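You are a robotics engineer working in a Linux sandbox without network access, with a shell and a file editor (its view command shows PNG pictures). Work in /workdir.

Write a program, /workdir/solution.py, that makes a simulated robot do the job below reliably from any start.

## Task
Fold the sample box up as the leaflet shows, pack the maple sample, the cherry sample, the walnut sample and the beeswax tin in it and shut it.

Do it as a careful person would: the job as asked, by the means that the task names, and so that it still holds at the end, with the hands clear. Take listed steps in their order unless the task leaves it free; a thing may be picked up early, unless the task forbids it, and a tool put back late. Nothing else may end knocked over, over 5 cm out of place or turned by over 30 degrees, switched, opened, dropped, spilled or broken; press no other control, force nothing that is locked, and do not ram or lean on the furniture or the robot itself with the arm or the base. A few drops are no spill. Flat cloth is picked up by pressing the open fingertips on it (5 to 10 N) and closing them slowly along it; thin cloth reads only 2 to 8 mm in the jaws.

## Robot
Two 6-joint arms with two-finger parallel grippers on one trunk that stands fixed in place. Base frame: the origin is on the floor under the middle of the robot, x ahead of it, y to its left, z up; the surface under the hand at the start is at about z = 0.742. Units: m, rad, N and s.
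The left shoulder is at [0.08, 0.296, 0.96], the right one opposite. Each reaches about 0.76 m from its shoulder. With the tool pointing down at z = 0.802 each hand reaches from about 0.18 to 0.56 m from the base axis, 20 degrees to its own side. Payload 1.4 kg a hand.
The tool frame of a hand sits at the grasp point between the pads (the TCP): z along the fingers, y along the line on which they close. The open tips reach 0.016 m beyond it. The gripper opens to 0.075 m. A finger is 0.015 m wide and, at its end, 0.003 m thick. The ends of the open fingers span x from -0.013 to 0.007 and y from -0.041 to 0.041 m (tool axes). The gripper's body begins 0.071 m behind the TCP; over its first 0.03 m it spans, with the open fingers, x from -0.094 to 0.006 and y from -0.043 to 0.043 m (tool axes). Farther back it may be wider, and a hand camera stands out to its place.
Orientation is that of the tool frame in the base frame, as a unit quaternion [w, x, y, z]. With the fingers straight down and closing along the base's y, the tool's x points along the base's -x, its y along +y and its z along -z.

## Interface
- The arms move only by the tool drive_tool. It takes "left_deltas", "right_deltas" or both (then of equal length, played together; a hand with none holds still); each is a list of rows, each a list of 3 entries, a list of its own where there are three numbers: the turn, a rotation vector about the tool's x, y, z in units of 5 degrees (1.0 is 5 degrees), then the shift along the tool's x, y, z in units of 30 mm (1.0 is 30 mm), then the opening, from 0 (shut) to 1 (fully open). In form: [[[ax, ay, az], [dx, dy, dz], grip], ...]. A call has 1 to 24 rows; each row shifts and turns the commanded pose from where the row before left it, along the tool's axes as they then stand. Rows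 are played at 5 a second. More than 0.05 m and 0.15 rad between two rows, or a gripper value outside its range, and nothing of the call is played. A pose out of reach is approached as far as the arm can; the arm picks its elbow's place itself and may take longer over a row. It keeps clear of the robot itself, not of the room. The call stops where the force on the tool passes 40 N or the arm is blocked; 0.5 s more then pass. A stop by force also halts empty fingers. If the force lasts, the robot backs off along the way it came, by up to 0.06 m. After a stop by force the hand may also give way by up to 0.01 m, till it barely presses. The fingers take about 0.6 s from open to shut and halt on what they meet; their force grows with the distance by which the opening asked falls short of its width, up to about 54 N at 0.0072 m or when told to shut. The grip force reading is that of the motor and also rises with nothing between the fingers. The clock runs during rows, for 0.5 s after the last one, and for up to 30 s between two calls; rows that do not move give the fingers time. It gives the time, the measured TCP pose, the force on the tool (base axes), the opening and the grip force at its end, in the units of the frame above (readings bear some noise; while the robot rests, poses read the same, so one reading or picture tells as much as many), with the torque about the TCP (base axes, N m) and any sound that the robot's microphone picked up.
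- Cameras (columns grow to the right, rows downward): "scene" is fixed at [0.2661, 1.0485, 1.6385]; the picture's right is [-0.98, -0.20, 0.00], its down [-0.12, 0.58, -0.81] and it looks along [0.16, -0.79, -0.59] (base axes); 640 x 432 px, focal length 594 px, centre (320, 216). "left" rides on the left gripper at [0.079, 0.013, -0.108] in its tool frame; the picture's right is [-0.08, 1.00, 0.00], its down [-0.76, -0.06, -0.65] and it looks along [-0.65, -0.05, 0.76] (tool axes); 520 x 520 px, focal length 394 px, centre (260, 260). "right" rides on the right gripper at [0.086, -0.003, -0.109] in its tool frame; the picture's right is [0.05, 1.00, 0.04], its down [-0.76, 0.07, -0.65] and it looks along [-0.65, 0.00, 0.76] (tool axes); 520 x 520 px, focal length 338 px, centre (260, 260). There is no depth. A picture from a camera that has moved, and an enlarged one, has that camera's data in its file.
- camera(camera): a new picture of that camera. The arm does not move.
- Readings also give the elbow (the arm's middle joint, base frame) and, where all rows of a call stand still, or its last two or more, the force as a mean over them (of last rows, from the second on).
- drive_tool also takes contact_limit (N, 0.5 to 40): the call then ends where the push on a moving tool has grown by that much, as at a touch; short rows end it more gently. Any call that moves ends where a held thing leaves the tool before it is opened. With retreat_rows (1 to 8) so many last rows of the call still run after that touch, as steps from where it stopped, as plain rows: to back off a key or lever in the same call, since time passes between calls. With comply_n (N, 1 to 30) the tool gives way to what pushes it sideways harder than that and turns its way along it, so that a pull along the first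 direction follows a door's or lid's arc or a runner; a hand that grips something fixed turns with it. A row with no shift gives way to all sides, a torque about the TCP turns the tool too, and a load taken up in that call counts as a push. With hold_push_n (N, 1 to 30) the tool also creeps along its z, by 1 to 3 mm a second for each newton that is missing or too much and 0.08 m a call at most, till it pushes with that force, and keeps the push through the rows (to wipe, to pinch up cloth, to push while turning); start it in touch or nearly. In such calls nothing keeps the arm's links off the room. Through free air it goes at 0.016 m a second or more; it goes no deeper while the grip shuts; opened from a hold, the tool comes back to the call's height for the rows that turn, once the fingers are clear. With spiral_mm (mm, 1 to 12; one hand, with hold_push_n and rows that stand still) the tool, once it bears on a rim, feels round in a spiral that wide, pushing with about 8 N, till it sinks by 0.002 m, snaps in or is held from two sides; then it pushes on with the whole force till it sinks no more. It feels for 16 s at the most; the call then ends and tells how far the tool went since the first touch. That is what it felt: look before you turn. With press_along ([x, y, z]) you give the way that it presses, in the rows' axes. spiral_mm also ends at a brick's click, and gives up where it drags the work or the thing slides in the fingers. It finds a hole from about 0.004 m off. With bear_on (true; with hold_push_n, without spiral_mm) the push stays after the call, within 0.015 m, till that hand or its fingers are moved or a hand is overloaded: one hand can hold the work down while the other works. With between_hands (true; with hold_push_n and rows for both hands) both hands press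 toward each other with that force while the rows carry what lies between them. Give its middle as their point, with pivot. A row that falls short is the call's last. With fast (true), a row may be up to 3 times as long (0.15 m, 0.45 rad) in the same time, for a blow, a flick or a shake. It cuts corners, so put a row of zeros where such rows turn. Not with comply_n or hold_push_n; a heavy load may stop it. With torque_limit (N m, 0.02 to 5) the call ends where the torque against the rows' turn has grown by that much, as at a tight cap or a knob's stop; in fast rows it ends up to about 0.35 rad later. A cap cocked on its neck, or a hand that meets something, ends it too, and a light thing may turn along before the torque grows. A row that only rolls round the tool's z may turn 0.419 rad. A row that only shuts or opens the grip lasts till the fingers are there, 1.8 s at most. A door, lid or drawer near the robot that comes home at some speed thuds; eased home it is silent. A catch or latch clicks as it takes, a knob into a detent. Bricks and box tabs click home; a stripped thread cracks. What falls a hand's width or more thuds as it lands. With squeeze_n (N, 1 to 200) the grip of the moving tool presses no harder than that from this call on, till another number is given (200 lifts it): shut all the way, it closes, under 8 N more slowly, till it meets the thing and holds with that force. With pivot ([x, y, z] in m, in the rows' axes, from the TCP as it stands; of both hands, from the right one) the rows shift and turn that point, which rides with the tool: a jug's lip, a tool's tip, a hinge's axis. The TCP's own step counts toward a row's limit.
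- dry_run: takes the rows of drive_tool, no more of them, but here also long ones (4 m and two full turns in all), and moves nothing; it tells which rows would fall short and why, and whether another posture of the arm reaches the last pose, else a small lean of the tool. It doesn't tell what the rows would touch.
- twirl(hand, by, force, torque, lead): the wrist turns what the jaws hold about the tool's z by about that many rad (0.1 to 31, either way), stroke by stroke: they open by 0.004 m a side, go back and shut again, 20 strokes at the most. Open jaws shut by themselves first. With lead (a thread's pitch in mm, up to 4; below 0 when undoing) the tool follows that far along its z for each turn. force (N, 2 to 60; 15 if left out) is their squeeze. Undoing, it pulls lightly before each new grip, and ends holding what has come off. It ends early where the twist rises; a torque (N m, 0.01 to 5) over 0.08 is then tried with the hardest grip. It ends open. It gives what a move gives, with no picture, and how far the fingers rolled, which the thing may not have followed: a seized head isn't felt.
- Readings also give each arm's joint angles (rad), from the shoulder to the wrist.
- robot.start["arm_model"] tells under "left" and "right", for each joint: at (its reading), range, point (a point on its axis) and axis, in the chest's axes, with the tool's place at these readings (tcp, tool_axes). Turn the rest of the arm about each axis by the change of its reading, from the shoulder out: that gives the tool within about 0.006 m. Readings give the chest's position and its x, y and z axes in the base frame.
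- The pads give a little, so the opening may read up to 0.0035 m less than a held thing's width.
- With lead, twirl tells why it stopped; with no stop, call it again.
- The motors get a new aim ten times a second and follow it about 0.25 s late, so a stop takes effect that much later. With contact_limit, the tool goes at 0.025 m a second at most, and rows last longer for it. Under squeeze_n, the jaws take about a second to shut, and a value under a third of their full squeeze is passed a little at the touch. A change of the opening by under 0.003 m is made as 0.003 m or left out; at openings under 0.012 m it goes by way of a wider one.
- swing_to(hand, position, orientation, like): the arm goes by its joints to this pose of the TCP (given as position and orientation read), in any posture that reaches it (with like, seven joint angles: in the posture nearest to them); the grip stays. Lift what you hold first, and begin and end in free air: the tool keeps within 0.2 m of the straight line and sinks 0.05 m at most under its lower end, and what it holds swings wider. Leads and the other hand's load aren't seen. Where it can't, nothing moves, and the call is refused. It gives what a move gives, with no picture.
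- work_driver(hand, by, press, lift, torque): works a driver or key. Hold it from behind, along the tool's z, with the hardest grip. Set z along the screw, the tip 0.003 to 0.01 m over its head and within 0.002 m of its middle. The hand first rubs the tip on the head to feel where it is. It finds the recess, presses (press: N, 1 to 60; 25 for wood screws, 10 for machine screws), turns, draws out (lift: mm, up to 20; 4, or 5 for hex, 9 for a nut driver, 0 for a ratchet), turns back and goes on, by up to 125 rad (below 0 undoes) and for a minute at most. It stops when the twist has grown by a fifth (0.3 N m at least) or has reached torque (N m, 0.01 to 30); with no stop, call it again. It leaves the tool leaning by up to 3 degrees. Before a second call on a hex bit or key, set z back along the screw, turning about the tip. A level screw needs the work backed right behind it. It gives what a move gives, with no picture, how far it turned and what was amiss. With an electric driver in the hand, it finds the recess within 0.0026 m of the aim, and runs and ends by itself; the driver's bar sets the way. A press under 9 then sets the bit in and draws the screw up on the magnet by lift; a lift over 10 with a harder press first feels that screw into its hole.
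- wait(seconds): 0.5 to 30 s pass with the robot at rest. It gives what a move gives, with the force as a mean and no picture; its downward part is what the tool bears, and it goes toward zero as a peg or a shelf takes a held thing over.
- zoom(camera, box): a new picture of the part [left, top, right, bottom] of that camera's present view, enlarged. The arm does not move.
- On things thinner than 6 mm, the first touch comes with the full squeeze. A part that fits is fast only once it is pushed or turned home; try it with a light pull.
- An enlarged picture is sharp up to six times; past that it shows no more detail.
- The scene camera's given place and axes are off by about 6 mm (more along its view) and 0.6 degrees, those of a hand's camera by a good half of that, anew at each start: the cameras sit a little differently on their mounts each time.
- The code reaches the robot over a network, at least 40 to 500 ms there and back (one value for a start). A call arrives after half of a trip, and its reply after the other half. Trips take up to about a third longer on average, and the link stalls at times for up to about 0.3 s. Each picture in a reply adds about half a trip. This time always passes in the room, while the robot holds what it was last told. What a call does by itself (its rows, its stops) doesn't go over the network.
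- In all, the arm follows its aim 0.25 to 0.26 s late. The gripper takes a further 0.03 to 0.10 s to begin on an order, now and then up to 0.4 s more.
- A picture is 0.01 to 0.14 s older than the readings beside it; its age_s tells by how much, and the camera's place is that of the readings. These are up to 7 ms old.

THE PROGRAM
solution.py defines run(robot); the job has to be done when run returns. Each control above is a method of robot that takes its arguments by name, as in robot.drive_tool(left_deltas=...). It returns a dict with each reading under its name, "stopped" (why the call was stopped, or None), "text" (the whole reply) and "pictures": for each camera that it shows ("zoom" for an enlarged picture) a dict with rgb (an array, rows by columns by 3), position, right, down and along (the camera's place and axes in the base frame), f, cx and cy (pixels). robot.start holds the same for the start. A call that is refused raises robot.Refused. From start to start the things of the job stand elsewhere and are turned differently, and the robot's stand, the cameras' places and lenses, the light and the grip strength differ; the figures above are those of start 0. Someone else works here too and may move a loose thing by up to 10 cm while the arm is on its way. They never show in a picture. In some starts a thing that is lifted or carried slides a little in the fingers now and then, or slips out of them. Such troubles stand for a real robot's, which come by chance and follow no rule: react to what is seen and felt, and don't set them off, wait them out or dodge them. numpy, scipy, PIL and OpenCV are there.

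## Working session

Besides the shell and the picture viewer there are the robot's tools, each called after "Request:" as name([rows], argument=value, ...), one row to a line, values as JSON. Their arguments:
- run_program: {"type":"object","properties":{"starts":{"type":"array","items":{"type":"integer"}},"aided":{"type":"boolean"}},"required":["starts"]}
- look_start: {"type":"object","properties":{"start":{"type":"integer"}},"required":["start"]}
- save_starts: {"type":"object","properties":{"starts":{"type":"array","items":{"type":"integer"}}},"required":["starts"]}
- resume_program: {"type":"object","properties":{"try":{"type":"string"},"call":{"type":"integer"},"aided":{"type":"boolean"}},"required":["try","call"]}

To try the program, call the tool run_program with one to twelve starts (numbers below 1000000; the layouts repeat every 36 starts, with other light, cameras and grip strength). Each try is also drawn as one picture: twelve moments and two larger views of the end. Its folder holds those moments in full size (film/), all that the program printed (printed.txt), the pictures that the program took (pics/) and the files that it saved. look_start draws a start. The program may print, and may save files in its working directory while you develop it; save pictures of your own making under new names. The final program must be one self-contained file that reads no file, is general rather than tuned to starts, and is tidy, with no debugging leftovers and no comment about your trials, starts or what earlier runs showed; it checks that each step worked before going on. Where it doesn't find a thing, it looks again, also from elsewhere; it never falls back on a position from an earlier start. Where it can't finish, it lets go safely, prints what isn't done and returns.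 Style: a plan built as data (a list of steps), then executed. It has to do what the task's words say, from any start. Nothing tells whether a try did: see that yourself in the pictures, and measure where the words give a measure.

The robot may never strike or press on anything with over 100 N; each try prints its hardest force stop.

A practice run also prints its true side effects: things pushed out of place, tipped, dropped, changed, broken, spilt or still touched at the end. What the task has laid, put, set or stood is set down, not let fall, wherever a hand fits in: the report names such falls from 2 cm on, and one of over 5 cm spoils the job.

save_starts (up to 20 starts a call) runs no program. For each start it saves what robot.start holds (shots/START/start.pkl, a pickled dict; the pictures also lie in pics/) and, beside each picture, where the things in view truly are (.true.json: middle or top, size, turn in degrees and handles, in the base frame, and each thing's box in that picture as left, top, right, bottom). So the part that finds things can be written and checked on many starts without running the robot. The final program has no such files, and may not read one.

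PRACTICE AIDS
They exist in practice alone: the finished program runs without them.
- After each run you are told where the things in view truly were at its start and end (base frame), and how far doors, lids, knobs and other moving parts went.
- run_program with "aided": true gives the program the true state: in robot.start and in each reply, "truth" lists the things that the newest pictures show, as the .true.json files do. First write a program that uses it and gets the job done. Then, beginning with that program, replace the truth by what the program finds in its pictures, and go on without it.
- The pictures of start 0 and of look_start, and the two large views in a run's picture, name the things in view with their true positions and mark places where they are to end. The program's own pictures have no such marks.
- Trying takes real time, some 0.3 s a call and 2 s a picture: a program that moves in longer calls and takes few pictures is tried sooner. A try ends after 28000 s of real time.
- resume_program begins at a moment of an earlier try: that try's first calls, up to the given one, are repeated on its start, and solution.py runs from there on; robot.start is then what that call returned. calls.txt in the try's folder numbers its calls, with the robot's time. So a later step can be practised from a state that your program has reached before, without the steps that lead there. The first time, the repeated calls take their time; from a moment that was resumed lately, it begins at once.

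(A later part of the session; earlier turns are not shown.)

Request:
run_program(starts=[56,57,58,65], aided=true)

```text
start 56: the program ran to its end; ended at 1867 s after 801 calls; force stops 0; side effects: none; picture: runs/125_start56/film.png
truly, at the start (base frame, m): sample box middle [0.436, 0.103, 0.744], turned 167.0 degrees; maple sample middle [0.342, 0.42, 0.752], turned -141.0 degrees; sample box inside top [0.436, 0.101, 0.746], turned 167.0 degrees; cherry sample middle [0.625, 0.38, 0.752], turned -87.0 degrees; walnut sample middle [0.497, 0.425, 0.752], turned 114.0 degrees; beeswax tin middle [0.486, -0.268, 0.753], turned -101.0 degrees; sample box right lid wing middle [0.281, -0.08, 0.744], turned to 0.0 degrees (shut 90.0, open 0.0); sample box right back ear middle [0.294, 0.025, 0.744], turned to 0.0 degrees (shut 90.0, open 0.0); sample box lid middle [0.391, -0.102, 0.744], turned to 0.0 degrees (shut 90.0, open 0.0); sample box back wall middle [0.413, -0.002, 0.744], turned to -0.0 degrees (shut 90.0, open 0.0); sample box right side middle [0.317, 0.129, 0.744], turned to 0.0 degrees (shut 90.0, open 0.0); sample box lid flap middle [0.37, -0.197, 0.744], turned to 0.0 degrees (shut 90.0, open 0.0); sample box left lid wing middle [0.499, -0.129, 0.744], turned to 0.0 degrees (shut 90.0, open 0.0); sample box left back ear middle [0.532, -0.028, 0.744], turned to 0.0 degrees (shut 90.0, open 0.0); sample box right front ear middle [0.341, 0.234, 0.744], turned to -0.0 degrees (shut 90.0, open 0.0); sample box front wall middle [0.46, 0.207, 0.744], turned to -0.0 degrees (shut 90.0, open 0.0)
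truly, at the end (base frame, m): sample box middle [0.396, -0.012, 0.744], turned -178.0 degrees; sample box right back ear middle [0.331, -0.093, 0.77], turned to 90.0 degrees (shut 90.0, open 0.0); sample box back wall middle [0.399, -0.095, 0.77], turned to 87.7 degrees (shut 90.0, open 0.0); sample box wall top middle [0.393, 0.066, 0.795], turned to 89.5 degrees (shut 90.0, open 0.0); sample box right lid wing middle [0.305, -0.021, 0.772], turned to 92.0 degrees (shut 90.0, open 0.0); sample box right side middle [0.299, -0.016, 0.77], turned to 89.7 degrees (shut 90.0, open 0.0); sample box front wall middle [0.392, 0.069, 0.77], turned to 89.5 degrees (shut 90.0, open 0.0); sample box lid flap middle [0.393, 0.058, 0.767], turned to 84.5 degrees (shut 90.0, open 0.0); sample box lid middle [0.396, -0.019, 0.792], turned to 94.7 degrees (shut 90.0, open 0.0)
truly, parts that move: sample box right lid wing turns from 90 (shut) to 0 (open) degrees: 0 at the start, 0 to 172 on the way, 92 at the end; sample box right back ear turns from 90 (shut) to 0 (open) degrees: 0 at the start, -46.5 to 169.4 on the way, 90 at the end; sample box lid turns from 90 (shut) to 0 (open) degrees: 0 at the start, -2.1 to 94.7 on the way, 94.7 at the end; sample box back wall turns from 90 (shut) to 0 (open) degrees: -0 at the start, -8.3 to 90.6 on the way, 87.7 at the end; sample box right side turns from 90 (shut) to 0 (open) degrees: 0 at the start, 0 to 151.3 on the way, 89.7 at the end; sample box lid flap turns from 90 (shut) to 0 (open) degrees: 0 at the start, 0 to 90 on the way, 84.5 at the end; sample box left lid wing turns from 90 (shut) to 0 (open) degrees: 0 at the start, 0 to 172 on the way, 93.3 at the end; sample box left back ear turns from 90 (shut) to 0 (open)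 degrees: 0 at the start, -30 to 169 on the way, 89.7 at the end
1 lbe=89.7 lid=94.7 lf=84.5 rbe=90 rlw=92 rs=89.7 wt=89.5 box [0.396, -0.012, 0.744] -178.0 tilt 0

start 57: the program ran to its end; ended at 937 s after 464 calls; force stops 0; side effects: sample box is still touched; sample box inner is still touched; picture: runs/125_start57/film.png
truly, at the start (base frame, m): sample box middle [0.48, 0.195, 0.746], turned -175.0 degrees; maple sample middle [0.559, 0.418, 0.754], turned -20.0 degrees; sample box inside top [0.48, 0.194, 0.747], turned -175.0 degrees; cherry sample middle [0.301, 0.494, 0.754], turned -129.0 degrees; walnut sample middle [0.452, 0.469, 0.754], turned -36.0 degrees; beeswax tin middle [0.574, -0.281, 0.754], turned -168.0 degrees; sample box right back ear middle [0.369, 0.077, 0.746], turned to 0.0 degrees (shut 90.0, open 0.0); sample box right lid wing middle [0.389, -0.027, 0.746], turned to 0.0 degrees (shut 90.0, open 0.0); sample box right side middle [0.359, 0.184, 0.746], turned to 0.0 degrees (shut 90.0, open 0.0); sample box back wall middle [0.49, 0.088, 0.746], turned to -0.0 degrees (shut 90.0, open 0.0); sample box lid middle [0.5, -0.013, 0.746], turned to 0.0 degrees (shut 90.0, open 0.0); sample box right front ear middle [0.349, 0.291, 0.746], turned to -0.0 degrees (shut 90.0, open 0.0); sample box lid flap middle [0.509, -0.11, 0.746], turned to 0.0 degrees (shut 90.0, open 0.0); sample box front wall middle [0.47, 0.302, 0.746], turned to -0.0 degrees (shut 90.0, open 0.0); sample box wall top middle [0.467, 0.331, 0.746], turned to -0.0 degrees (shut 90.0, open 0.0); sample box left lid wing middle [0.611, -0.006, 0.746], turned to 0.0 degrees (shut 90.0, open 0.0)
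truly, at the end (base frame, m): sample box middle [0.399, 0.075, 0.746], turned -179.0 degrees; maple sample middle [0.328, 0.597, 0.754], turned -1.0 degrees; sample box inside top [0.399, 0.073, 0.747], turned -179.0 degrees; cherry sample middle [0.301, 0.494, 0.754], turned -129.0 degrees; walnut sample middle [0.452, 0.469, 0.754], turned -36.0 degrees; sample box inner wall middle [0.397, 0.136, 0.81], turned to 12.8 degrees (shut 90.0, open 0.0); sample box wall top middle [0.397, 0.162, 0.798], turned to 64.0 degrees (shut 90.0, open 0.0); sample box back wall middle [0.401, -0.032, 0.746], turned to 0.0 degrees (shut 90.0, open 0.0); sample box front wall middle [0.397, 0.161, 0.771], turned to 81.1 degrees (shut 90.0, open 0.0); sample box right side middle [0.304, 0.073, 0.772], turned to 94.0 degrees (shut 90.0, open 0.0); sample box right back ear middle [0.297, -0.032, 0.772], turned to -19.0 degrees (shut 90.0, open 0.0); sample box left side middle [0.497, 0.077, 0.772], turned to 85.9 degrees (shut 90.0, open 0.0); sample box left back ear middle [0.505, -0.029, 0.771], turned to -12.4 degrees (shut 90.0, open 0.0); sample box lid middle [0.403, -0.134, 0.746], turned to -0.0 degrees (shut 90.0, open 0.0); sample box right lid wing middle [0.291, -0.14, 0.746], turned to 0.1 degrees (shut 90.0, open 0.0); sample box left lid wing middle [0.514, -0.135, 0.746], turned to 1.3 degrees (shut 90.0, open 0.0)
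truly, parts that move: sample box right back ear turns from 90 (shut) to 0 (open) degrees: 0 at the start, -71 to 0 on the way, -19 at the end; sample box right lid wing turns from 90 (shut) to 0 (open) degrees: 0 at the start, 0 to 0.1 on the way, 0.1 at the end; sample box right side turns from 90 (shut) to 0 (open) degrees: 0 at the start, 0 to 159.4 on the way, 94 at the end; sample box back wall turns from 90 (shut) to 0 (open) degrees: -0 at the start, -1.6 to 14.5 on the way, 0 at the end; sample box lid turns from 90 (shut) to 0 (open) degrees: 0 at the start, -0.6 to 0 on the way, -0 at the end; sample box right front ear turns from 90 (shut) to 0 (open) degrees: -0 at the start, -71 to 94.1 on the way, 94 at the end; sample box lid flap turns from 90 (shut) to 0 (open) degrees: 0 at the start, 0 to 0 on the way, 0 at the end; sample box front wall turns from 90 (shut) to 0 (open) degrees: -0 at the start, -0.1 to 90.6 on the way, 81.1 at the end
V['troubles']>=DEV['most']: raise Abort
                                     ^^^^^^^^^^^
sol.Abort

start 58: the program ran to its end; ended at 963 s after 501 calls; force stops 1, the hardest at 40 N; side effects: sample box is still touched; sample box inner is still touched; picture: runs/125_start58/film.png
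truly, at the start (base frame, m): sample box middle [0.416, -0.013, 0.746], turned 171.0 degrees; maple sample middle [0.688, 0.142, 0.753], turned -80.0 degrees; sample box inside top [0.416, -0.015, 0.748], turned 171.0 degrees; cherry sample middle [0.434, 0.31, 0.753], turned 58.0 degrees; walnut sample middle [0.451, 0.216, 0.753], turned 180.0 degrees; beeswax tin middle [0.439, -0.433, 0.755], turned -97.0 degrees; sample box right back ear middle [0.279, -0.1, 0.746], turned to 0.0 degrees (shut 90.0, open 0.0); sample box right front ear middle [0.312, 0.112, 0.746], turned to -0.0 degrees (shut 90.0, open 0.0); sample box back wall middle [0.4, -0.119, 0.746], turned to -0.0 degrees (shut 90.0, open 0.0); sample box inner wall middle [0.441, 0.15, 0.746], turned to -0.0 degrees (shut 90.0, open 0.0); sample box wall top middle [0.437, 0.122, 0.746], turned to -0.0 degrees (shut 90.0, open 0.0); sample box right lid wing middle [0.273, -0.206, 0.746], turned to 0.0 degrees (shut 90.0, open 0.0); sample box right side middle [0.295, 0.006, 0.746], turned to 0.0 degrees (shut 90.0, open 0.0); sample box front wall middle [0.432, 0.093, 0.746], turned to -0.0 degrees (shut 90.0, open 0.0); sample box lid middle [0.384, -0.22, 0.746], turned to 0.0 degrees (shut 90.0, open 0.0); sample box left back ear middle [0.52, -0.137, 0.746], turned to 0.0 degrees (shut 90.0, open 0.0)
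truly, at the end (base frame, m): sample box middle [0.389, 0.071, 0.746], turned -180.0 degrees; maple sample middle [0.492, 0.35, 0.753], turned 0.0 degrees; sample box inside top [0.389, 0.069, 0.748], turned -180.0 degrees; beeswax tin middle [0.439, -0.433, 0.755], turned -97.0 degrees; sample box wall top middle [0.389, 0.153, 0.799], turned to 63.3 degrees (shut 90.0, open 0.0); sample box inner wall middle [0.389, 0.126, 0.809], turned to 12.0 degrees (shut 90.0, open 0.0); sample box back wall middle [0.389, -0.037, 0.746], turned to 0.1 degrees (shut 90.0, open 0.0); sample box front wall middle [0.389, 0.154, 0.772], turned to 85.7 degrees (shut 90.0, open 0.0); sample box right front ear middle [0.323, 0.147, 0.77], turned to 94.0 degrees (shut 90.0, open 0.0); sample box left front ear middle [0.457, 0.148, 0.773], turned to 91.5 degrees (shut 90.0, open 0.0); sample box right side middle [0.294, 0.071, 0.772], turned to 94.1 degrees (shut 90.0, open 0.0); sample box right back ear middle [0.287, -0.035, 0.772], turned to -15.8 degrees (shut 90.0, open 0.0); sample box left side middle [0.487, 0.071, 0.772], turned to 87.7 degrees (shut 90.0, open 0.0); sample box left back ear middle [0.494, -0.035, 0.771], turned to -14.9 degrees (shut 90.0, open 0.0); sample box lid middle [0.389, -0.139, 0.746], turned to -0.1 degrees (shut 90.0, open 0.0); sample box right lid wing middle [0.277, -0.142, 0.746], turned to 0.2 degrees (shut 90.0, open 0.0)
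truly, parts that move: sample box right back ear turns from 90 (shut) to 0 (open) degrees: 0 at the start, -45.8 to 0 on the way, -15.8 at the end; sample box right front ear turns from 90 (shut) to 0 (open) degrees: -0 at the start, -38.4 to 94.1 on the way, 94 at the end; sample box back wall turns from 90 (shut) to 0 (open) degrees: -0 at the start, -1.7 to 14.3 on the way, 0.1 at the end; sample box inner wall turns from 90 (shut) to 0 (open) degrees: -0 at the start, -0 to 21.5 on the way, 12 at the end; sample box wall top turns from 90 (shut) to 0 (open) degrees: -0 at the start, -0 to 79.6 on the way, 63.3 at the end; sample box right lid wing turns from 90 (shut) to 0 (open) degrees: 0 at the start, 0 to 0.2 on the way, 0.2 at the end; sample box right side turns from 90 (shut) to 0 (open) degrees: 0 at the start, 0 to 151.2 on the way, 94.1 at the end; sample box front wall turns from 90 (shut) to 0 (open) degrees: -0 at the start, -0.1 to 90.2 on the way, 85.7 at the end
V['troubles']>=DEV['most']: raise Abort
                                     ^^^^^^^^^^^
sol.Abort

start 65: the program ran to its end; ended at 379 s after 205 calls; force stops 0; side effects: none; picture: runs/125_start65/film.png
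truly, at the start (base frame, m): sample box middle [0.495, -0.093, 0.736], turned -13.0 degrees; maple sample middle [0.571, 0.311, 0.744], turned -71.0 degrees; sample box inside top [0.496, -0.091, 0.738], turned -13.0 degrees; cherry sample middle [0.433, 0.415, 0.744], turned 123.0 degrees; walnut sample middle [0.366, 0.303, 0.744], turned -88.0 degrees; beeswax tin middle [0.556, -0.432, 0.744], turned 58.0 degrees; sample box inner wall middle [0.458, -0.253, 0.736], turned to -0.0 degrees (shut 90.0, open 0.0); sample box wall top middle [0.464, -0.225, 0.736], turned to -0.0 degrees (shut 90.0, open 0.0); sample box front wall middle [0.471, -0.197, 0.736], turned to -0.0 degrees (shut 90.0, open 0.0); sample box left front ear middle [0.352, -0.17, 0.736], turned to -0.0 degrees (shut 90.0, open 0.0); sample box right front ear middle [0.59, -0.225, 0.736], turned to -0.0 degrees (shut 90.0, open 0.0)
truly, at the end (base frame, m): sample box middle [0.535, -0.074, 0.736], turned 1.0 degrees; maple sample middle [0.482, 0.426, 0.744], turned -1.0 degrees; sample box inside top [0.535, -0.072, 0.738], turned 1.0 degrees; cherry sample middle [0.354, 0.426, 0.744], turned 179.0 degrees; walnut sample middle [0.342, 0.507, 0.744], turned -1.0 degrees; sample box left side middle [0.413, -0.076, 0.736], turned to 0.0 degrees (shut 90.0, open 0.0); sample box left front ear middle [0.415, -0.184, 0.736], turned to 0.0 degrees (shut 90.0, open 0.0); sample box left back ear middle [0.411, 0.03, 0.736], turned to 0.0 degrees (shut 90.0, open 0.0); sample box front wall middle [0.537, -0.181, 0.736], turned to 0.0 degrees (shut 90.0, open 0.0); sample box back wall middle [0.533, 0.033, 0.736], turned to -0.0 degrees (shut 90.0, open 0.0); sample box wall top middle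 [0.538, -0.21, 0.736], turned to 0.1 degrees (shut 90.0, open 0.0); sample box inner wall middle [0.538, -0.238, 0.736], turned to -0.0 degrees (shut 90.0, open 0.0); sample box left lid wing middle [0.419, 0.136, 0.736], turned to 0.1 degrees (shut 90.0, open 0.0); sample box right side middle [0.657, -0.071, 0.736], turned to 0.0 degrees (shut 90.0, open 0.0); sample box lid middle [0.53, 0.135, 0.736], turned to 0.0 degrees (shut 90.0, open 0.0); sample box right front ear middle [0.659, -0.179, 0.736], turned to 0.1 degrees (shut 90.0, open 0.0)
truly, parts that move: sample box inner wall turns from 90 (shut) to 0 (open) degrees: -0 at the start, -0 to -0 on the way, -0 at the end; sample box wall top turns from 90 (shut) to 0 (open) degrees: -0 at the start, -0 to 0.1 on the way, 0.1 at the end; sample box front wall turns from 90 (shut) to 0 (open) degrees: -0 at the start, -0 to -0 on the way, 0 at the end; sample box left front ear turns from 90 (shut) to 0 (open) degrees: -0 at the start, -0 to -0 on the way, 0 at the end; sample box right front ear turns from 90 (shut) to 0 (open) degrees: -0 at the start, -0 to 0.1 on the way, 0.1 at the end; sample box left side turns from 90 (shut) to 0 (open) degrees: 0 at the start, 0 to 0 on the way, 0 at the end; sample box left lid wing turns from 90 (shut) to 0 (open) degrees: 0 at the start, 0 to 0.1 on the way, 0.1 at the end; sample box left back ear turns from 90 (shut) to 0 (open) degrees: 0 at the start, 0 to 0 on the way, 0 at the end
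V['troubles']>=DEV['most']: raise Abort
                                     ^^^^^^^^^^^
sol.Abort
```

```bash
cd /workdir && ./outs 'Trouble|TROUBLE|ALL DONE|Error' 150 | sed -E 's/ box \[.*//'; for s in 57 58; do echo "#### $s"; ./seg 125_$s 6.0 9.1 170 | grep -v "station\|haul"; done
```

```text
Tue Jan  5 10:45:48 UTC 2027
== /workdir/runs/125_start56
Trouble at the step 'set the things to pack aside': the cherry sample isn't found.
   TROUBLE at call 132 clear_bench>take>draw_closer>find_item 
ALL DONE bw=87.7 fw=89.5 iw=90.1 lbe=89.7 lid=94.7 lf=84.5 rbe=90 rlw=92 rs=89.7 wt=89.5
== /workdir/runs/125_start57
Trouble at the step 'roll the front wall over the ears and lock it': the inner wall doesn't go over the ears.
   TROUBLE at call 341 roll_front>curl fw=87.1 iw=12.9 lbe=-12.4 lfe=89.2 ls=86 rbe=-18.9 rfe=94.1 rs=94.5 wt=57.8
Trouble at the step 'roll the front wall over the ears and lock it': the inner wall doesn't go over the ears.
   TROUBLE at call 371 roll_front>curl fw=83.7 iw=12.9 lbe=-12.4 lfe=89 ls=85.9 rbe=-18.9 rfe=94 rs=94.3 wt=62.3
Trouble at the step 'roll the front wall over the ears and lock it': the inner wall doesn't go over the ears.
   TROUBLE at call 401 roll_front>curl fw=80.8 iw=13.2 lbe=-12.4 lfe=88.7 ls=85.9 rbe=-19 rs=94.2 wt=65.2
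Trouble at the step 'roll the front wall over the ears and lock it': the inner wall doesn't go over the ears.
   TROUBLE at call 431 roll_front>curl fw=79.7 iw=12.9 lbe=-12.4 lfe=88.6 ls=85.9 rbe=-19 rs=94.1 wt=64.7
Trouble at the step 'roll the front wall over the ears and lock it': the inner wall doesn't go over the ears.
   TROUBLE at call 461 roll_front>curl fw=81.1 iw=12.8 lbe=-12.4 lfe=89 ls=85.9 rbe=-19 rs=94 wt=64.1
== /workdir/runs/125_start58
Trouble at the step 'turn in the front ears': the near front ear doesn't stay in.
   TROUBLE at call 363 nip lbe=-15 rbe=-15.8 rfe=94.1 rs=94.7 wt=14.7
Trouble at the step 'turn in the front ears': the near front ear doesn't stay in.
   TROUBLE at call 401 nip lbe=-14.9 ls=85.7 rbe=-15.8 rfe=94.1 rs=94.7 wt=14.7
Trouble at the step 'turn in the front ears': an arm was stopped on its way.
   TROUBLE at call 435 nip>move>play lbe=-14.9 ls=85.7 rbe=-15.8 rfe=94.1 rs=94.5 wt=14.5
Trouble at the step 'roll the front wall over the ears and lock it': the inner wall doesn't go over the ears.
   TROUBLE at call 468 roll_front>curl fw=85.4 iw=11.6 lbe=-14.9 lfe=91.6 ls=87.5 rbe=-15.8 rfe=94 rs=94.3 wt=59.3
Trouble at the step 'roll the front wall over the ears and lock it': the inner wall doesn't go over the ears.
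   TROUBLE at call 498 roll_front>curl fw=85.7 iw=12 lbe=-14.9 lfe=91.5 ls=87.7 rbe=-15.8 rfe=94 rs=94.1 wt=63.4
== /workdir/runs/125_start65
Trouble at the step 'fold up the near side': the hands have no room to work together.
   TROUBLE at call 154 prise>team 
Trouble at the step 'fold up the near side': the hands have no room to work together.
   TROUBLE at call 166 prise>team 
Trouble at the step 'fold up the near side': the hands have no room to work together.
   TROUBLE at call 178 prise>team 
Trouble at the step 'fold up the near side': the hands have no room to work together.
   TROUBLE at call 190 prise>team 
Trouble at the step 'fold up the near side': the hands have no room to work together.
   TROUBLE at call 202 prise>team 
#### 57
MOVE 6.1 twist far front ear call 243
 work cost 0 room 1.00 at (-102 -128 27) lean 2 z (-4 -0) q (18 45 75 58 89 -70) q3>75 
 hold cost 4 room 1.00 at (0 110 2) lean 0 z (0 0) q (33 54 69 61 89 35) q3>65 apart 47 total 4 
 [247] watch fit 253/276 moved [-3. 1.] 0.1 err [1. 4. 2.] tilt 0
 [253] watch fit 371/429 moved [ 2. -2.] -0.1 err [3. 2. 2.] tilt 0
 l aim [-48. -93.4 24.8] is [-50.5 -96.2 26.8] F [-2.6 -0.4 0.1] push [ 0.2 0.7 -0.8] g4.4
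 [ 0.7 -0.5 -0.2] lbe=-12.5 lfe=67.8 ls=89.3 rbe=-36.7 rs=88.4 tilt 0
 [258] watch fs=86(85.8)[18/19] ffe=32(32.0)[33/48] fit 294/340 moved [0. 2.] -0.0 err [3. 3. 2.] tilt 0
 DONE (44 s) lbe=-12.5 lfe=32 ls=85.8 rbe=-36.7 rs=88.4 tilt 0
MOVE 6.2 twist near front ear call 258
 work cost 0 room 1.00 at (100 -110 27) lean 2 z (4 0) q (16 5 133 43 88 109) q3>112 
 hold cost 4 room 1.00 at (0 110 2) lean 0 z (0 0) q (33 54 69 61 89 35) q3>65 apart 50 total 4 
 [262] watch fit 246/277 moved [-1. -1.] -0.0 err [2. 3. 2.] tilt 0
 [267] watch fit 317/347 moved [ 1. -2.] 0.0 err [3. 1. 2.] tilt 0
 l aim [ 65.2 -87.9 25.4] is [ 67.5 -89.1 27. ] F [ 1.4 -1.3 -0.1] push [-0.4 0.4 -1.2] g4.2
 [ 0.3 0.7 -0. ] lbe=-12.5 ls=85.8 rbe=-36.7 rfe=69.6 rs=91.5 tilt 0
 [272] watch ns=89(89.8)[27/30] nfe=32(31.4)[29/36] fit 358/384 moved [-1. 0.] -0.0 err [3. 2. 2.] tilt 0
 DONE (40 s) lbe=-12.5 ls=85.8 rbe=-36.7 rfe=31.4 rs=89.8 tilt 0
STEP 7 start the wall top's crease
MOVE 7.1 lever lid wall top call 272
 work cost 54 room 1.00 at (97 62 28) lean 20 z (-1 -34) q (49 26 104 38 76 -45) q3>60 0.9
 hold cost 17 room 1.00 at (2 -124 3) lean 20 z (-8 33) q (3 31 114 28 69 35) q3>111 apart 39 total 70 
 [277] watch fit 320/347 moved [0. 2.] 0.0 err [3. 4. 2.] tilt 0
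 lag 0.9
 [282] watch fit 424/474 moved [ 1. -1.] -0.0 err [4. 3. 2.] tilt 0
 r aim [ 96.9 -24.9 158.4] is [ 97.7 -15.4 152.1] F [-0.2 0.3 -3.1] push [ 0.1 -1.3 3. ] g2.7
 [285] lever: bw=-1.6 fw=2.6 iw=4.5 lfe=31.9 ls=85.8 rbe=-5.3 rfe=31.4 rs=89.6 wt=36.7 tilt 44
 [292] watch wt=21(16.2)[2/2] fit 537/626 moved [2. 4.] 0.4 err [3. 2. 2.] tilt 0
 DONE (60 s) lfe=31.9 ls=85.8 rbe=-18.8 rfe=31.3 rs=88.9 wt=16.2 tilt 0
STEP 8 turn in the front ears
MOVE 8.1 nip front far front ear call 292
 work cost 0 room 1.00 at (-104 -111 32) lean 0 z (0 0) q (8 44 78 58 88 101) q3>76 
 hold cost 6 room 1.00 at (0 210 2) lean 0 z (0 0) q (25 46 84 54 89 -6) q3>80 apart 37 total 6 
 [296] watch wt=22(16.2)[2/2] fit 287/327 moved [-2. -1.] -0.0 err [1. 1. 2.] tilt 0
 [301] watch wt=22(16.2)[4/4] fit 334/394 moved [2. 3.] -0.0 err [3. 4. 2.] tilt 0
 l aim [-89.2 -36.3 32. ] is [-91.9 -43.2 33.2] F [ 2.8 -1.6 1.7] push [-0.1 1.6 -0.8] g12.2
 lbe=-12.5 lfe=167.1 ls=89.7 wt=16.1 tilt 0
 [303] nip: lbe=-12.5 lfe=167.1 ls=89.7 wt=16.1 tilt 0
 [306] watch wt=22(16.1)[6/6] ffe=89(89.0)[41/50] fit 350/408 moved [2. 0.] 0.1 err [5. 4. 2.] tilt 0
 DONE (31 s) lfe=89 ls=83.3 wt=16.1 tilt 0
MOVE 8.2 nip front near front ear call 306
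 work cost 0 room 1.00 at (104 -121 32) lean 0 z (0 0) q (31 10 129 41 88 -56) q3>120 
 hold cost 4 room 1.00 at (0 160 2) lean 0 z (0 0) q (32 52 73 59 89 -6) q3>69 apart 35 total 4 
 [310] watch wt=22(16.1)[4/4] fit 297/324 moved [-2. -2.] -0.1 err [2. 2. 2.] tilt 0
 [316] watch fit 396/437 moved [1. 1.] -0.0 err [3. 3. 2.] tilt 0
 l aim [ 89.2 -46.3 32. ] is [ 88.8 -83.4 41. ] F [-1.8 -8.9 2. ] push [ 1.1 6.1 -3.4] g13.0
 lbe=-12.4 rbe=-18.9 rfe=94.1 rs=94.8 wt=16.1 tilt 0
 [318] nip: lbe=-12.4 rbe=-18.9 rfe=94.1 rs=94.8 wt=16.1 tilt 0
 [321] watch wt=19(16.0)[4/4] nfe=93(94.1)[19/31] fit 366/407 moved [ 1. -2.] 0.1 err [4. 2. 2.] tilt 0
 DONE (38 s) lbe=-12.4 rbe=-18.9 rfe=94.1 rs=94.7 wt=16 tilt 0
STEP 9 roll the front wall over the ears and lock it
MOVE 9.1 roll_front call 321
#### 58
MOVE 6.1 twist far front ear call 273
 work cost 0 room 1.00 at (-102 -128 27) lean 2 z (-4 0) q (18 47 71 64 89 -72) q3>71 
 hold cost 4 room 1.00 at (0 110 2) lean 0 z (0 0) q (35 49 77 53 91 44) q3>74 apart 46 total 4 
 [277] watch fit 271/321 moved [0. 1.] 0.2 err [ 5. -4. 1.] tilt 0
 [283] watch fit 360/432 moved [0. 1.] -0.0 err [ 6. -3. 1.] tilt 0
 l aim [-48.1 -93.5 24.8] is [-49. -95.6 24.8] F [-1.5 -0.2 -0.6] push [0.2 0.6 0.1] g4.9
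 [ 0.8 -0.3 -0.1] lbe=-15 lfe=67 ls=89.9 rbe=-21.6 rs=85.7 tilt 0
 [288] watch fs=87(87.3)[16/17] ffe=32(31.5)[29/38] fit 307/375 moved [-1. 0.] 0.0 err [ 5. -3. 1.] tilt 0
 DONE (40 s) lbe=-15 lfe=31.5 ls=87.3 rbe=-21.6 rs=85.7 tilt 0
MOVE 6.2 twist near front ear call 288
 work cost 0 room 1.00 at (93 -110 26) lean 2 z (4 0) q (16 10 129 48 88 102) q3>109 
 hold cost 4 room 1.00 at (-0 110 2) lean 0 z (0 0) q (35 49 77 53 91 44) q3>73 apart 50 total 4 
 [292] watch fit 281/335 moved [0. 0.] 0.0 err [ 5. -3. 1.] tilt 0
 [297] watch nfe=5(-7.7)[9/18] fit 292/360 moved [ 1. -3.] -0.0 err [ 6. -6. 1.] tilt 0
 l aim [ 65.2 -87.9 25.4] is [ 68.1 -89.5 25.4] F [ 1.5 -1.8 0.3] push [-0.3 0.3 0.2] g4.6
 [ 0.5 0.4 -0. ] lbe=-15 ls=87.3 rbe=-21.6 rfe=69.4 rs=90.9 tilt 0
 [302] watch ns=86(87.6)[33/61] nfe=34(33.1)[12/18] fit 322/391 moved [-1. 1.] 0.0 err [ 5. -5. 1.] tilt 0
 DONE (38 s) lbe=-15 ls=87.3 rbe=-21.6 rfe=33.1 rs=87.6 tilt 0
STEP 7 start the wall top's crease
MOVE 7.1 lever lid wall top call 302
 work cost 50 room 1.00 at (98 62 28) lean 20 z (-6 -34) q (54 21 111 29 82 -35) q3>70 0.9
 hold cost 17 room 1.00 at (2 -125 3) lean 20 z (-7 33) q (3 33 111 33 70 32) q3>109 apart 40 total 67 
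 [307] watch fit 323/389 moved [0. 1.] 0.0 err [ 5. -4. 1.] tilt 0
 lag 0.9
 [312] watch fit 425/470 moved [ 1. -0.] -0.0 err [ 6. -4. 1.] tilt 0
 r aim [ 98.4 -25.6 157.6] is [100.2 -7.6 143.5] F [ 2.1 3.7 -6.1] push [ 1. -1.8 5.3] g2.7
 [315] lever: fw=5.1 lfe=31.4 ls=85.4 rbe=-7.5 rfe=33.1 rs=86 wt=35.1 tilt 41
 [322] watch wt=18(15.0)[2/2] fit 557/651 moved [2. 4.] -0.0 err [ 6. -4. 1.] tilt 0
 DONE (59 s) lfe=31.4 ls=84.9 rbe=-15.7 rfe=33 rs=85.9 wt=15 tilt 0
STEP 8 turn in the front ears
MOVE 8.1 nip front far front ear call 322
 work cost 0 room 1.00 at (-104 -111 32) lean 0 z (0 0) q (8 46 74 64 89 98) q3>72 
 hold cost 6 room 1.00 at (0 210 2) lean 0 z (0 0) q (27 42 91 47 91 2) q3>88 apart 34 total 6 
 [326] watch wt=19(15.0)[0/0] fit 237/290 moved [-2. 1.] -0.1 err [ 4. -3. 1.] tilt 0
 [331] watch wt=20(15.0)[2/2] fit 237/290 moved [ 2. -0.] -0.0 err [ 5. -3. 1.] tilt 0
 l aim [-89.2 -36.3 32. ] is [-91.3 -43.4 32.2] F [ 2.4 -1.9 0.6] push [ 0.2 1.5 -0.2] g10.6
 lfe=169.2 ls=90.2 rbe=-15.7 wt=14.9 tilt 0
 [333] nip: lfe=169.2 ls=90.2 rbe=-15.7 wt=14.9 tilt 0
 [336] watch wt=19(14.9)[2/2] ffe=92(91.6)[23/38] fit 281/337 moved [1. 1.] 0.3 err [ 7. -2. 1.] tilt 0
 DONE (32 s) lfe=91.6 ls=85.7 wt=14.9 tilt 0
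MOVE 8.2 nip front near front ear call 336
 work cost 0 room 1.00 at (104 -121 32) lean 0 z (0 0) q (31 12 127 45 88 -59) q3>117 
 hold cost 4 room 1.00 at (-0 160 2) lean 0 z (0 0) q (34 47 81 51 91 2) q3>78 apart 36 total 4 
 [341] watch fit 294/364 moved [-1. -1.] -0.0 err [ 7. -4. 1.] tilt 0
 [346] watch fit 345/419 moved [1. 2.] 0.0 err [ 8. -1. 1.] tilt 0
 l aim [ 89.2 -46.3 32. ] is [ 92. -82.8 39. ] F [ 0.3 -7.2 2.6] push [ 1. 6. -2.9] g14.4
 lbe=-15 rbe=-15.7 rfe=94.1 rs=94.8 wt=14.9 tilt 0
 [348] nip: lbe=-15 rbe=-15.7 rfe=94.1 rs=94.8 wt=14.9 tilt 0
 [351] watch nfe=1(94.1)[8/22] fit 364/470 moved [-2. -3.] 0.5 err [ 7. -2. 1.] tilt 0
 l aim [ 90.9 -46.3 32. ] is [ 96.4 -82.2 38.5] F [-0.6 -7.7 2.6] push [ 0.8 5.6 -2.8] g10.3
 lbe=-15 rbe=-15.8 rfe=94.1 rs=94.7 wt=14.8 tilt 0
 [354] nip: lbe=-15 rbe=-15.8 rfe=94.1 rs=94.7 wt=14.8 tilt 0
 [357] watch nfe=1(94.1)[9/23] fit 372/472 moved [-3. -4.] 1.2 err [ 7. -2. 1.] tilt 0
 l aim [ 90.8 -46.4 32. ] is [ 94.2 -84.6 37.8] F [-1.2 -8.4 2.7] push [ 0.9 6. -2.1] g13.3
 lbe=-15 rbe=-15.8 rfe=94.1 rs=94.8 wt=14.8 tilt 0
 [360] nip: lbe=-15 rbe=-15.8 rfe=94.1 rs=94.8 wt=14.8 tilt 0
 [363] watch nfe=1(94.1)[11/22] fit 388/484 moved [-3. -2.] 1.3 err [ 7. -1. 1.] tilt 0
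Trouble at the step 'turn in the front ears': the near front ear doesn't stay in.
 TROUBLE at call 363 nip lbe=-15 rbe=-15.8 rfe=94.1 rs=94.7 wt=14.7 tilt 0
 left cost 18 room 1.00 at (75 -18 159) lean 20 z (-24 24) q (39 7 111 46 88 -2) q3>111 
 [375] watch nfe=1(94.1)[0/2] fit 502/586 moved [-2. -0.] -0.1 err [ 5. -2. 1.] tilt 0
MOVE 8.4 nip front far front ear call 375
MOVE 8.5 nip front near front ear call 375
 work cost 4 room 1.00 at (118 -112 31) lean 10 z (-0 17) q (32 4 135 39 80 -54) q3>125 
 hold cost 7 room 1.00 at (-5 108 2) lean 10 z (-14 -10) q (35 41 92 37 91 43) q3>89 apart 40 total 12 
 [378] watch nfe=1(94.1)[1/1] fit 320/371 moved [ 3. -2.] -0.0 err [ 8. -4. 1.] tilt 0
 [383] watch nfe=-1(94.1)[8/33] fit 340/435 moved [-2. 2.] 0.1 err [ 6. -2. 1.] tilt 0
 l aim [ 89.2 -43.6 31.4] is [ 90.5 -86.2 35. ] F [-1.2 -9.5 3.9] push [ 1.8 7. -4.8] g16.3
 lbe=-15 ls=85.7 rbe=-15.8 rfe=94.1 rs=94.7 wt=14.7 tilt 0
 [386] nip: lbe=-15 ls=85.7 rbe=-15.8 rfe=94.1 rs=94.7 wt=14.7 tilt 0
 [389] watch nfe=1(94.1)[11/28] fit 401/506 moved [-3. -1.] 0.7 err [ 5. -3. 1.] tilt 0
 l aim [ 90.9 -43.7 31.4] is [ 93. -84.3 35.6] F [-0.9 -9. 2.9] push [ 1.5 6.4 -5.4] g12.2
 lbe=-14.9 ls=85.7 rbe=-15.8 rfe=94.1 rs=94.7 wt=14.7 tilt 0
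 [392] nip: lbe=-14.9 ls=85.7 rbe=-15.8 rfe=94.1 rs=94.7 wt=14.7 tilt 0
 [395] watch nfe=1(94.1)[12/28] fit 409/510 moved [-2. -3.] 1.1 err [ 5. -2. 1.] tilt 0
 l aim [ 90.9 -43.8 31.4] is [ 93.4 -83.9 35.1] F [ 0.2 -7.9 3.1] push [ 1.6 6.2 -5.2] g12.2
 lbe=-14.9 ls=85.7 rbe=-15.8 rfe=94.1 rs=94.7 wt=14.7 tilt 0
 [398] nip: lbe=-14.9 ls=85.7 rbe=-15.8 rfe=94.1 rs=94.7 wt=14.7 tilt 0
 [401] watch nfe=1(94.1)[12/28] fit 405/510 moved [-3. -4.] 1.4 err [ 5. -2. 1.] tilt 0
Trouble at the step 'turn in the front ears': the near front ear doesn't stay in.
 TROUBLE at call 401 nip lbe=-14.9 ls=85.7 rbe=-15.8 rfe=94.1 rs=94.7 wt=14.7 tilt 0
 left cost 22 room 1.00 at (96 -55 202) lean 20 z (-22 26) q (40 -3 112 55 88 -2) q3>112 
 [413] watch nfe=1(94.1)[1/14] fit 536/637 moved [-0. 1.] -0.1 err [ 4. -1. 1.] tilt 0
 left cost 4 room 1.00 at (95 -20 28) lean 3 z (6 -0) q (46 29 101 57 85 -37) q3>101 
 [417] watch nfe=1(94.1)[6/12] fit 369/418 moved [ 0. -1.] 0.0 err [ 5. -2. 1.] tilt 0
 left cost 23 room 1.00 at (38 -55 150) lean 28 z (-2 47) q (18 17 103 52 63 -23) q3>103 
 [424] watch nfe=1(94.0)[0/6] fit 439/523 moved [-3. -1.] -0.4 err [ 3. -3. 1.] tilt 0
 DONE (19 s) lbe=-14.9 lfe=91.2 ls=85.7 rbe=-15.8 rfe=94 rs=94.3 wt=14.5 tilt 0
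MOVE 8.7 nip front far front ear call 424
MOVE 8.8 nip front near front ear call 424
 work cost 16 room 1.00 at (118 -112 31) lean 10 z (-0 17) q (29 6 133 40 80 -61) q3>124 
 hold cost 9 room 1.00 at (-2 105 2) lean 10 z (2 -17) q (36 48 80 47 82 -0) q3>76 apart 43 total 24 
 [427] watch nfe=1(94.0)[0/0] fit 353/426 moved [3. 0.] -0.1 err [ 6. -3. 1.] tilt 0
 [432] watch nfe=-0(94.0)[10/36] fit 354/464 moved [-0. 1.] -0.0 err [ 6. -2. 1.] tilt 0
 [433] stopped in row 22 (right hand): the force on the tool passed its limit at 40 N (the readings are from after the stop); the commanded pose is now the measured one
Trouble at the step 'turn in the front ears': an arm was stopped on its way.
 TROUBLE at call 435 nip>move>play lbe=-14.9 ls=85.7 rbe=-15.8 rfe=94.1 rs=94.5 wt=14.5 tilt 0
 left cost 24 room 1.00 at (80 -12 159) lean 20 z (-26 22) q (39 7 111 46 88 -2) q3>111 
 [449] watch nfe=95(94.0)[12/18] fit 491/580 moved [-0. -1.] 0.0 err [ 6. -2. 1.] tilt 0
MOVE 8.10 nip front far front ear call 449
MOVE 8.11 nip front near front ear call 449
STEP 9 roll the front wall over the ears and lock it
MOVE 9.1 roll_front call 449
```

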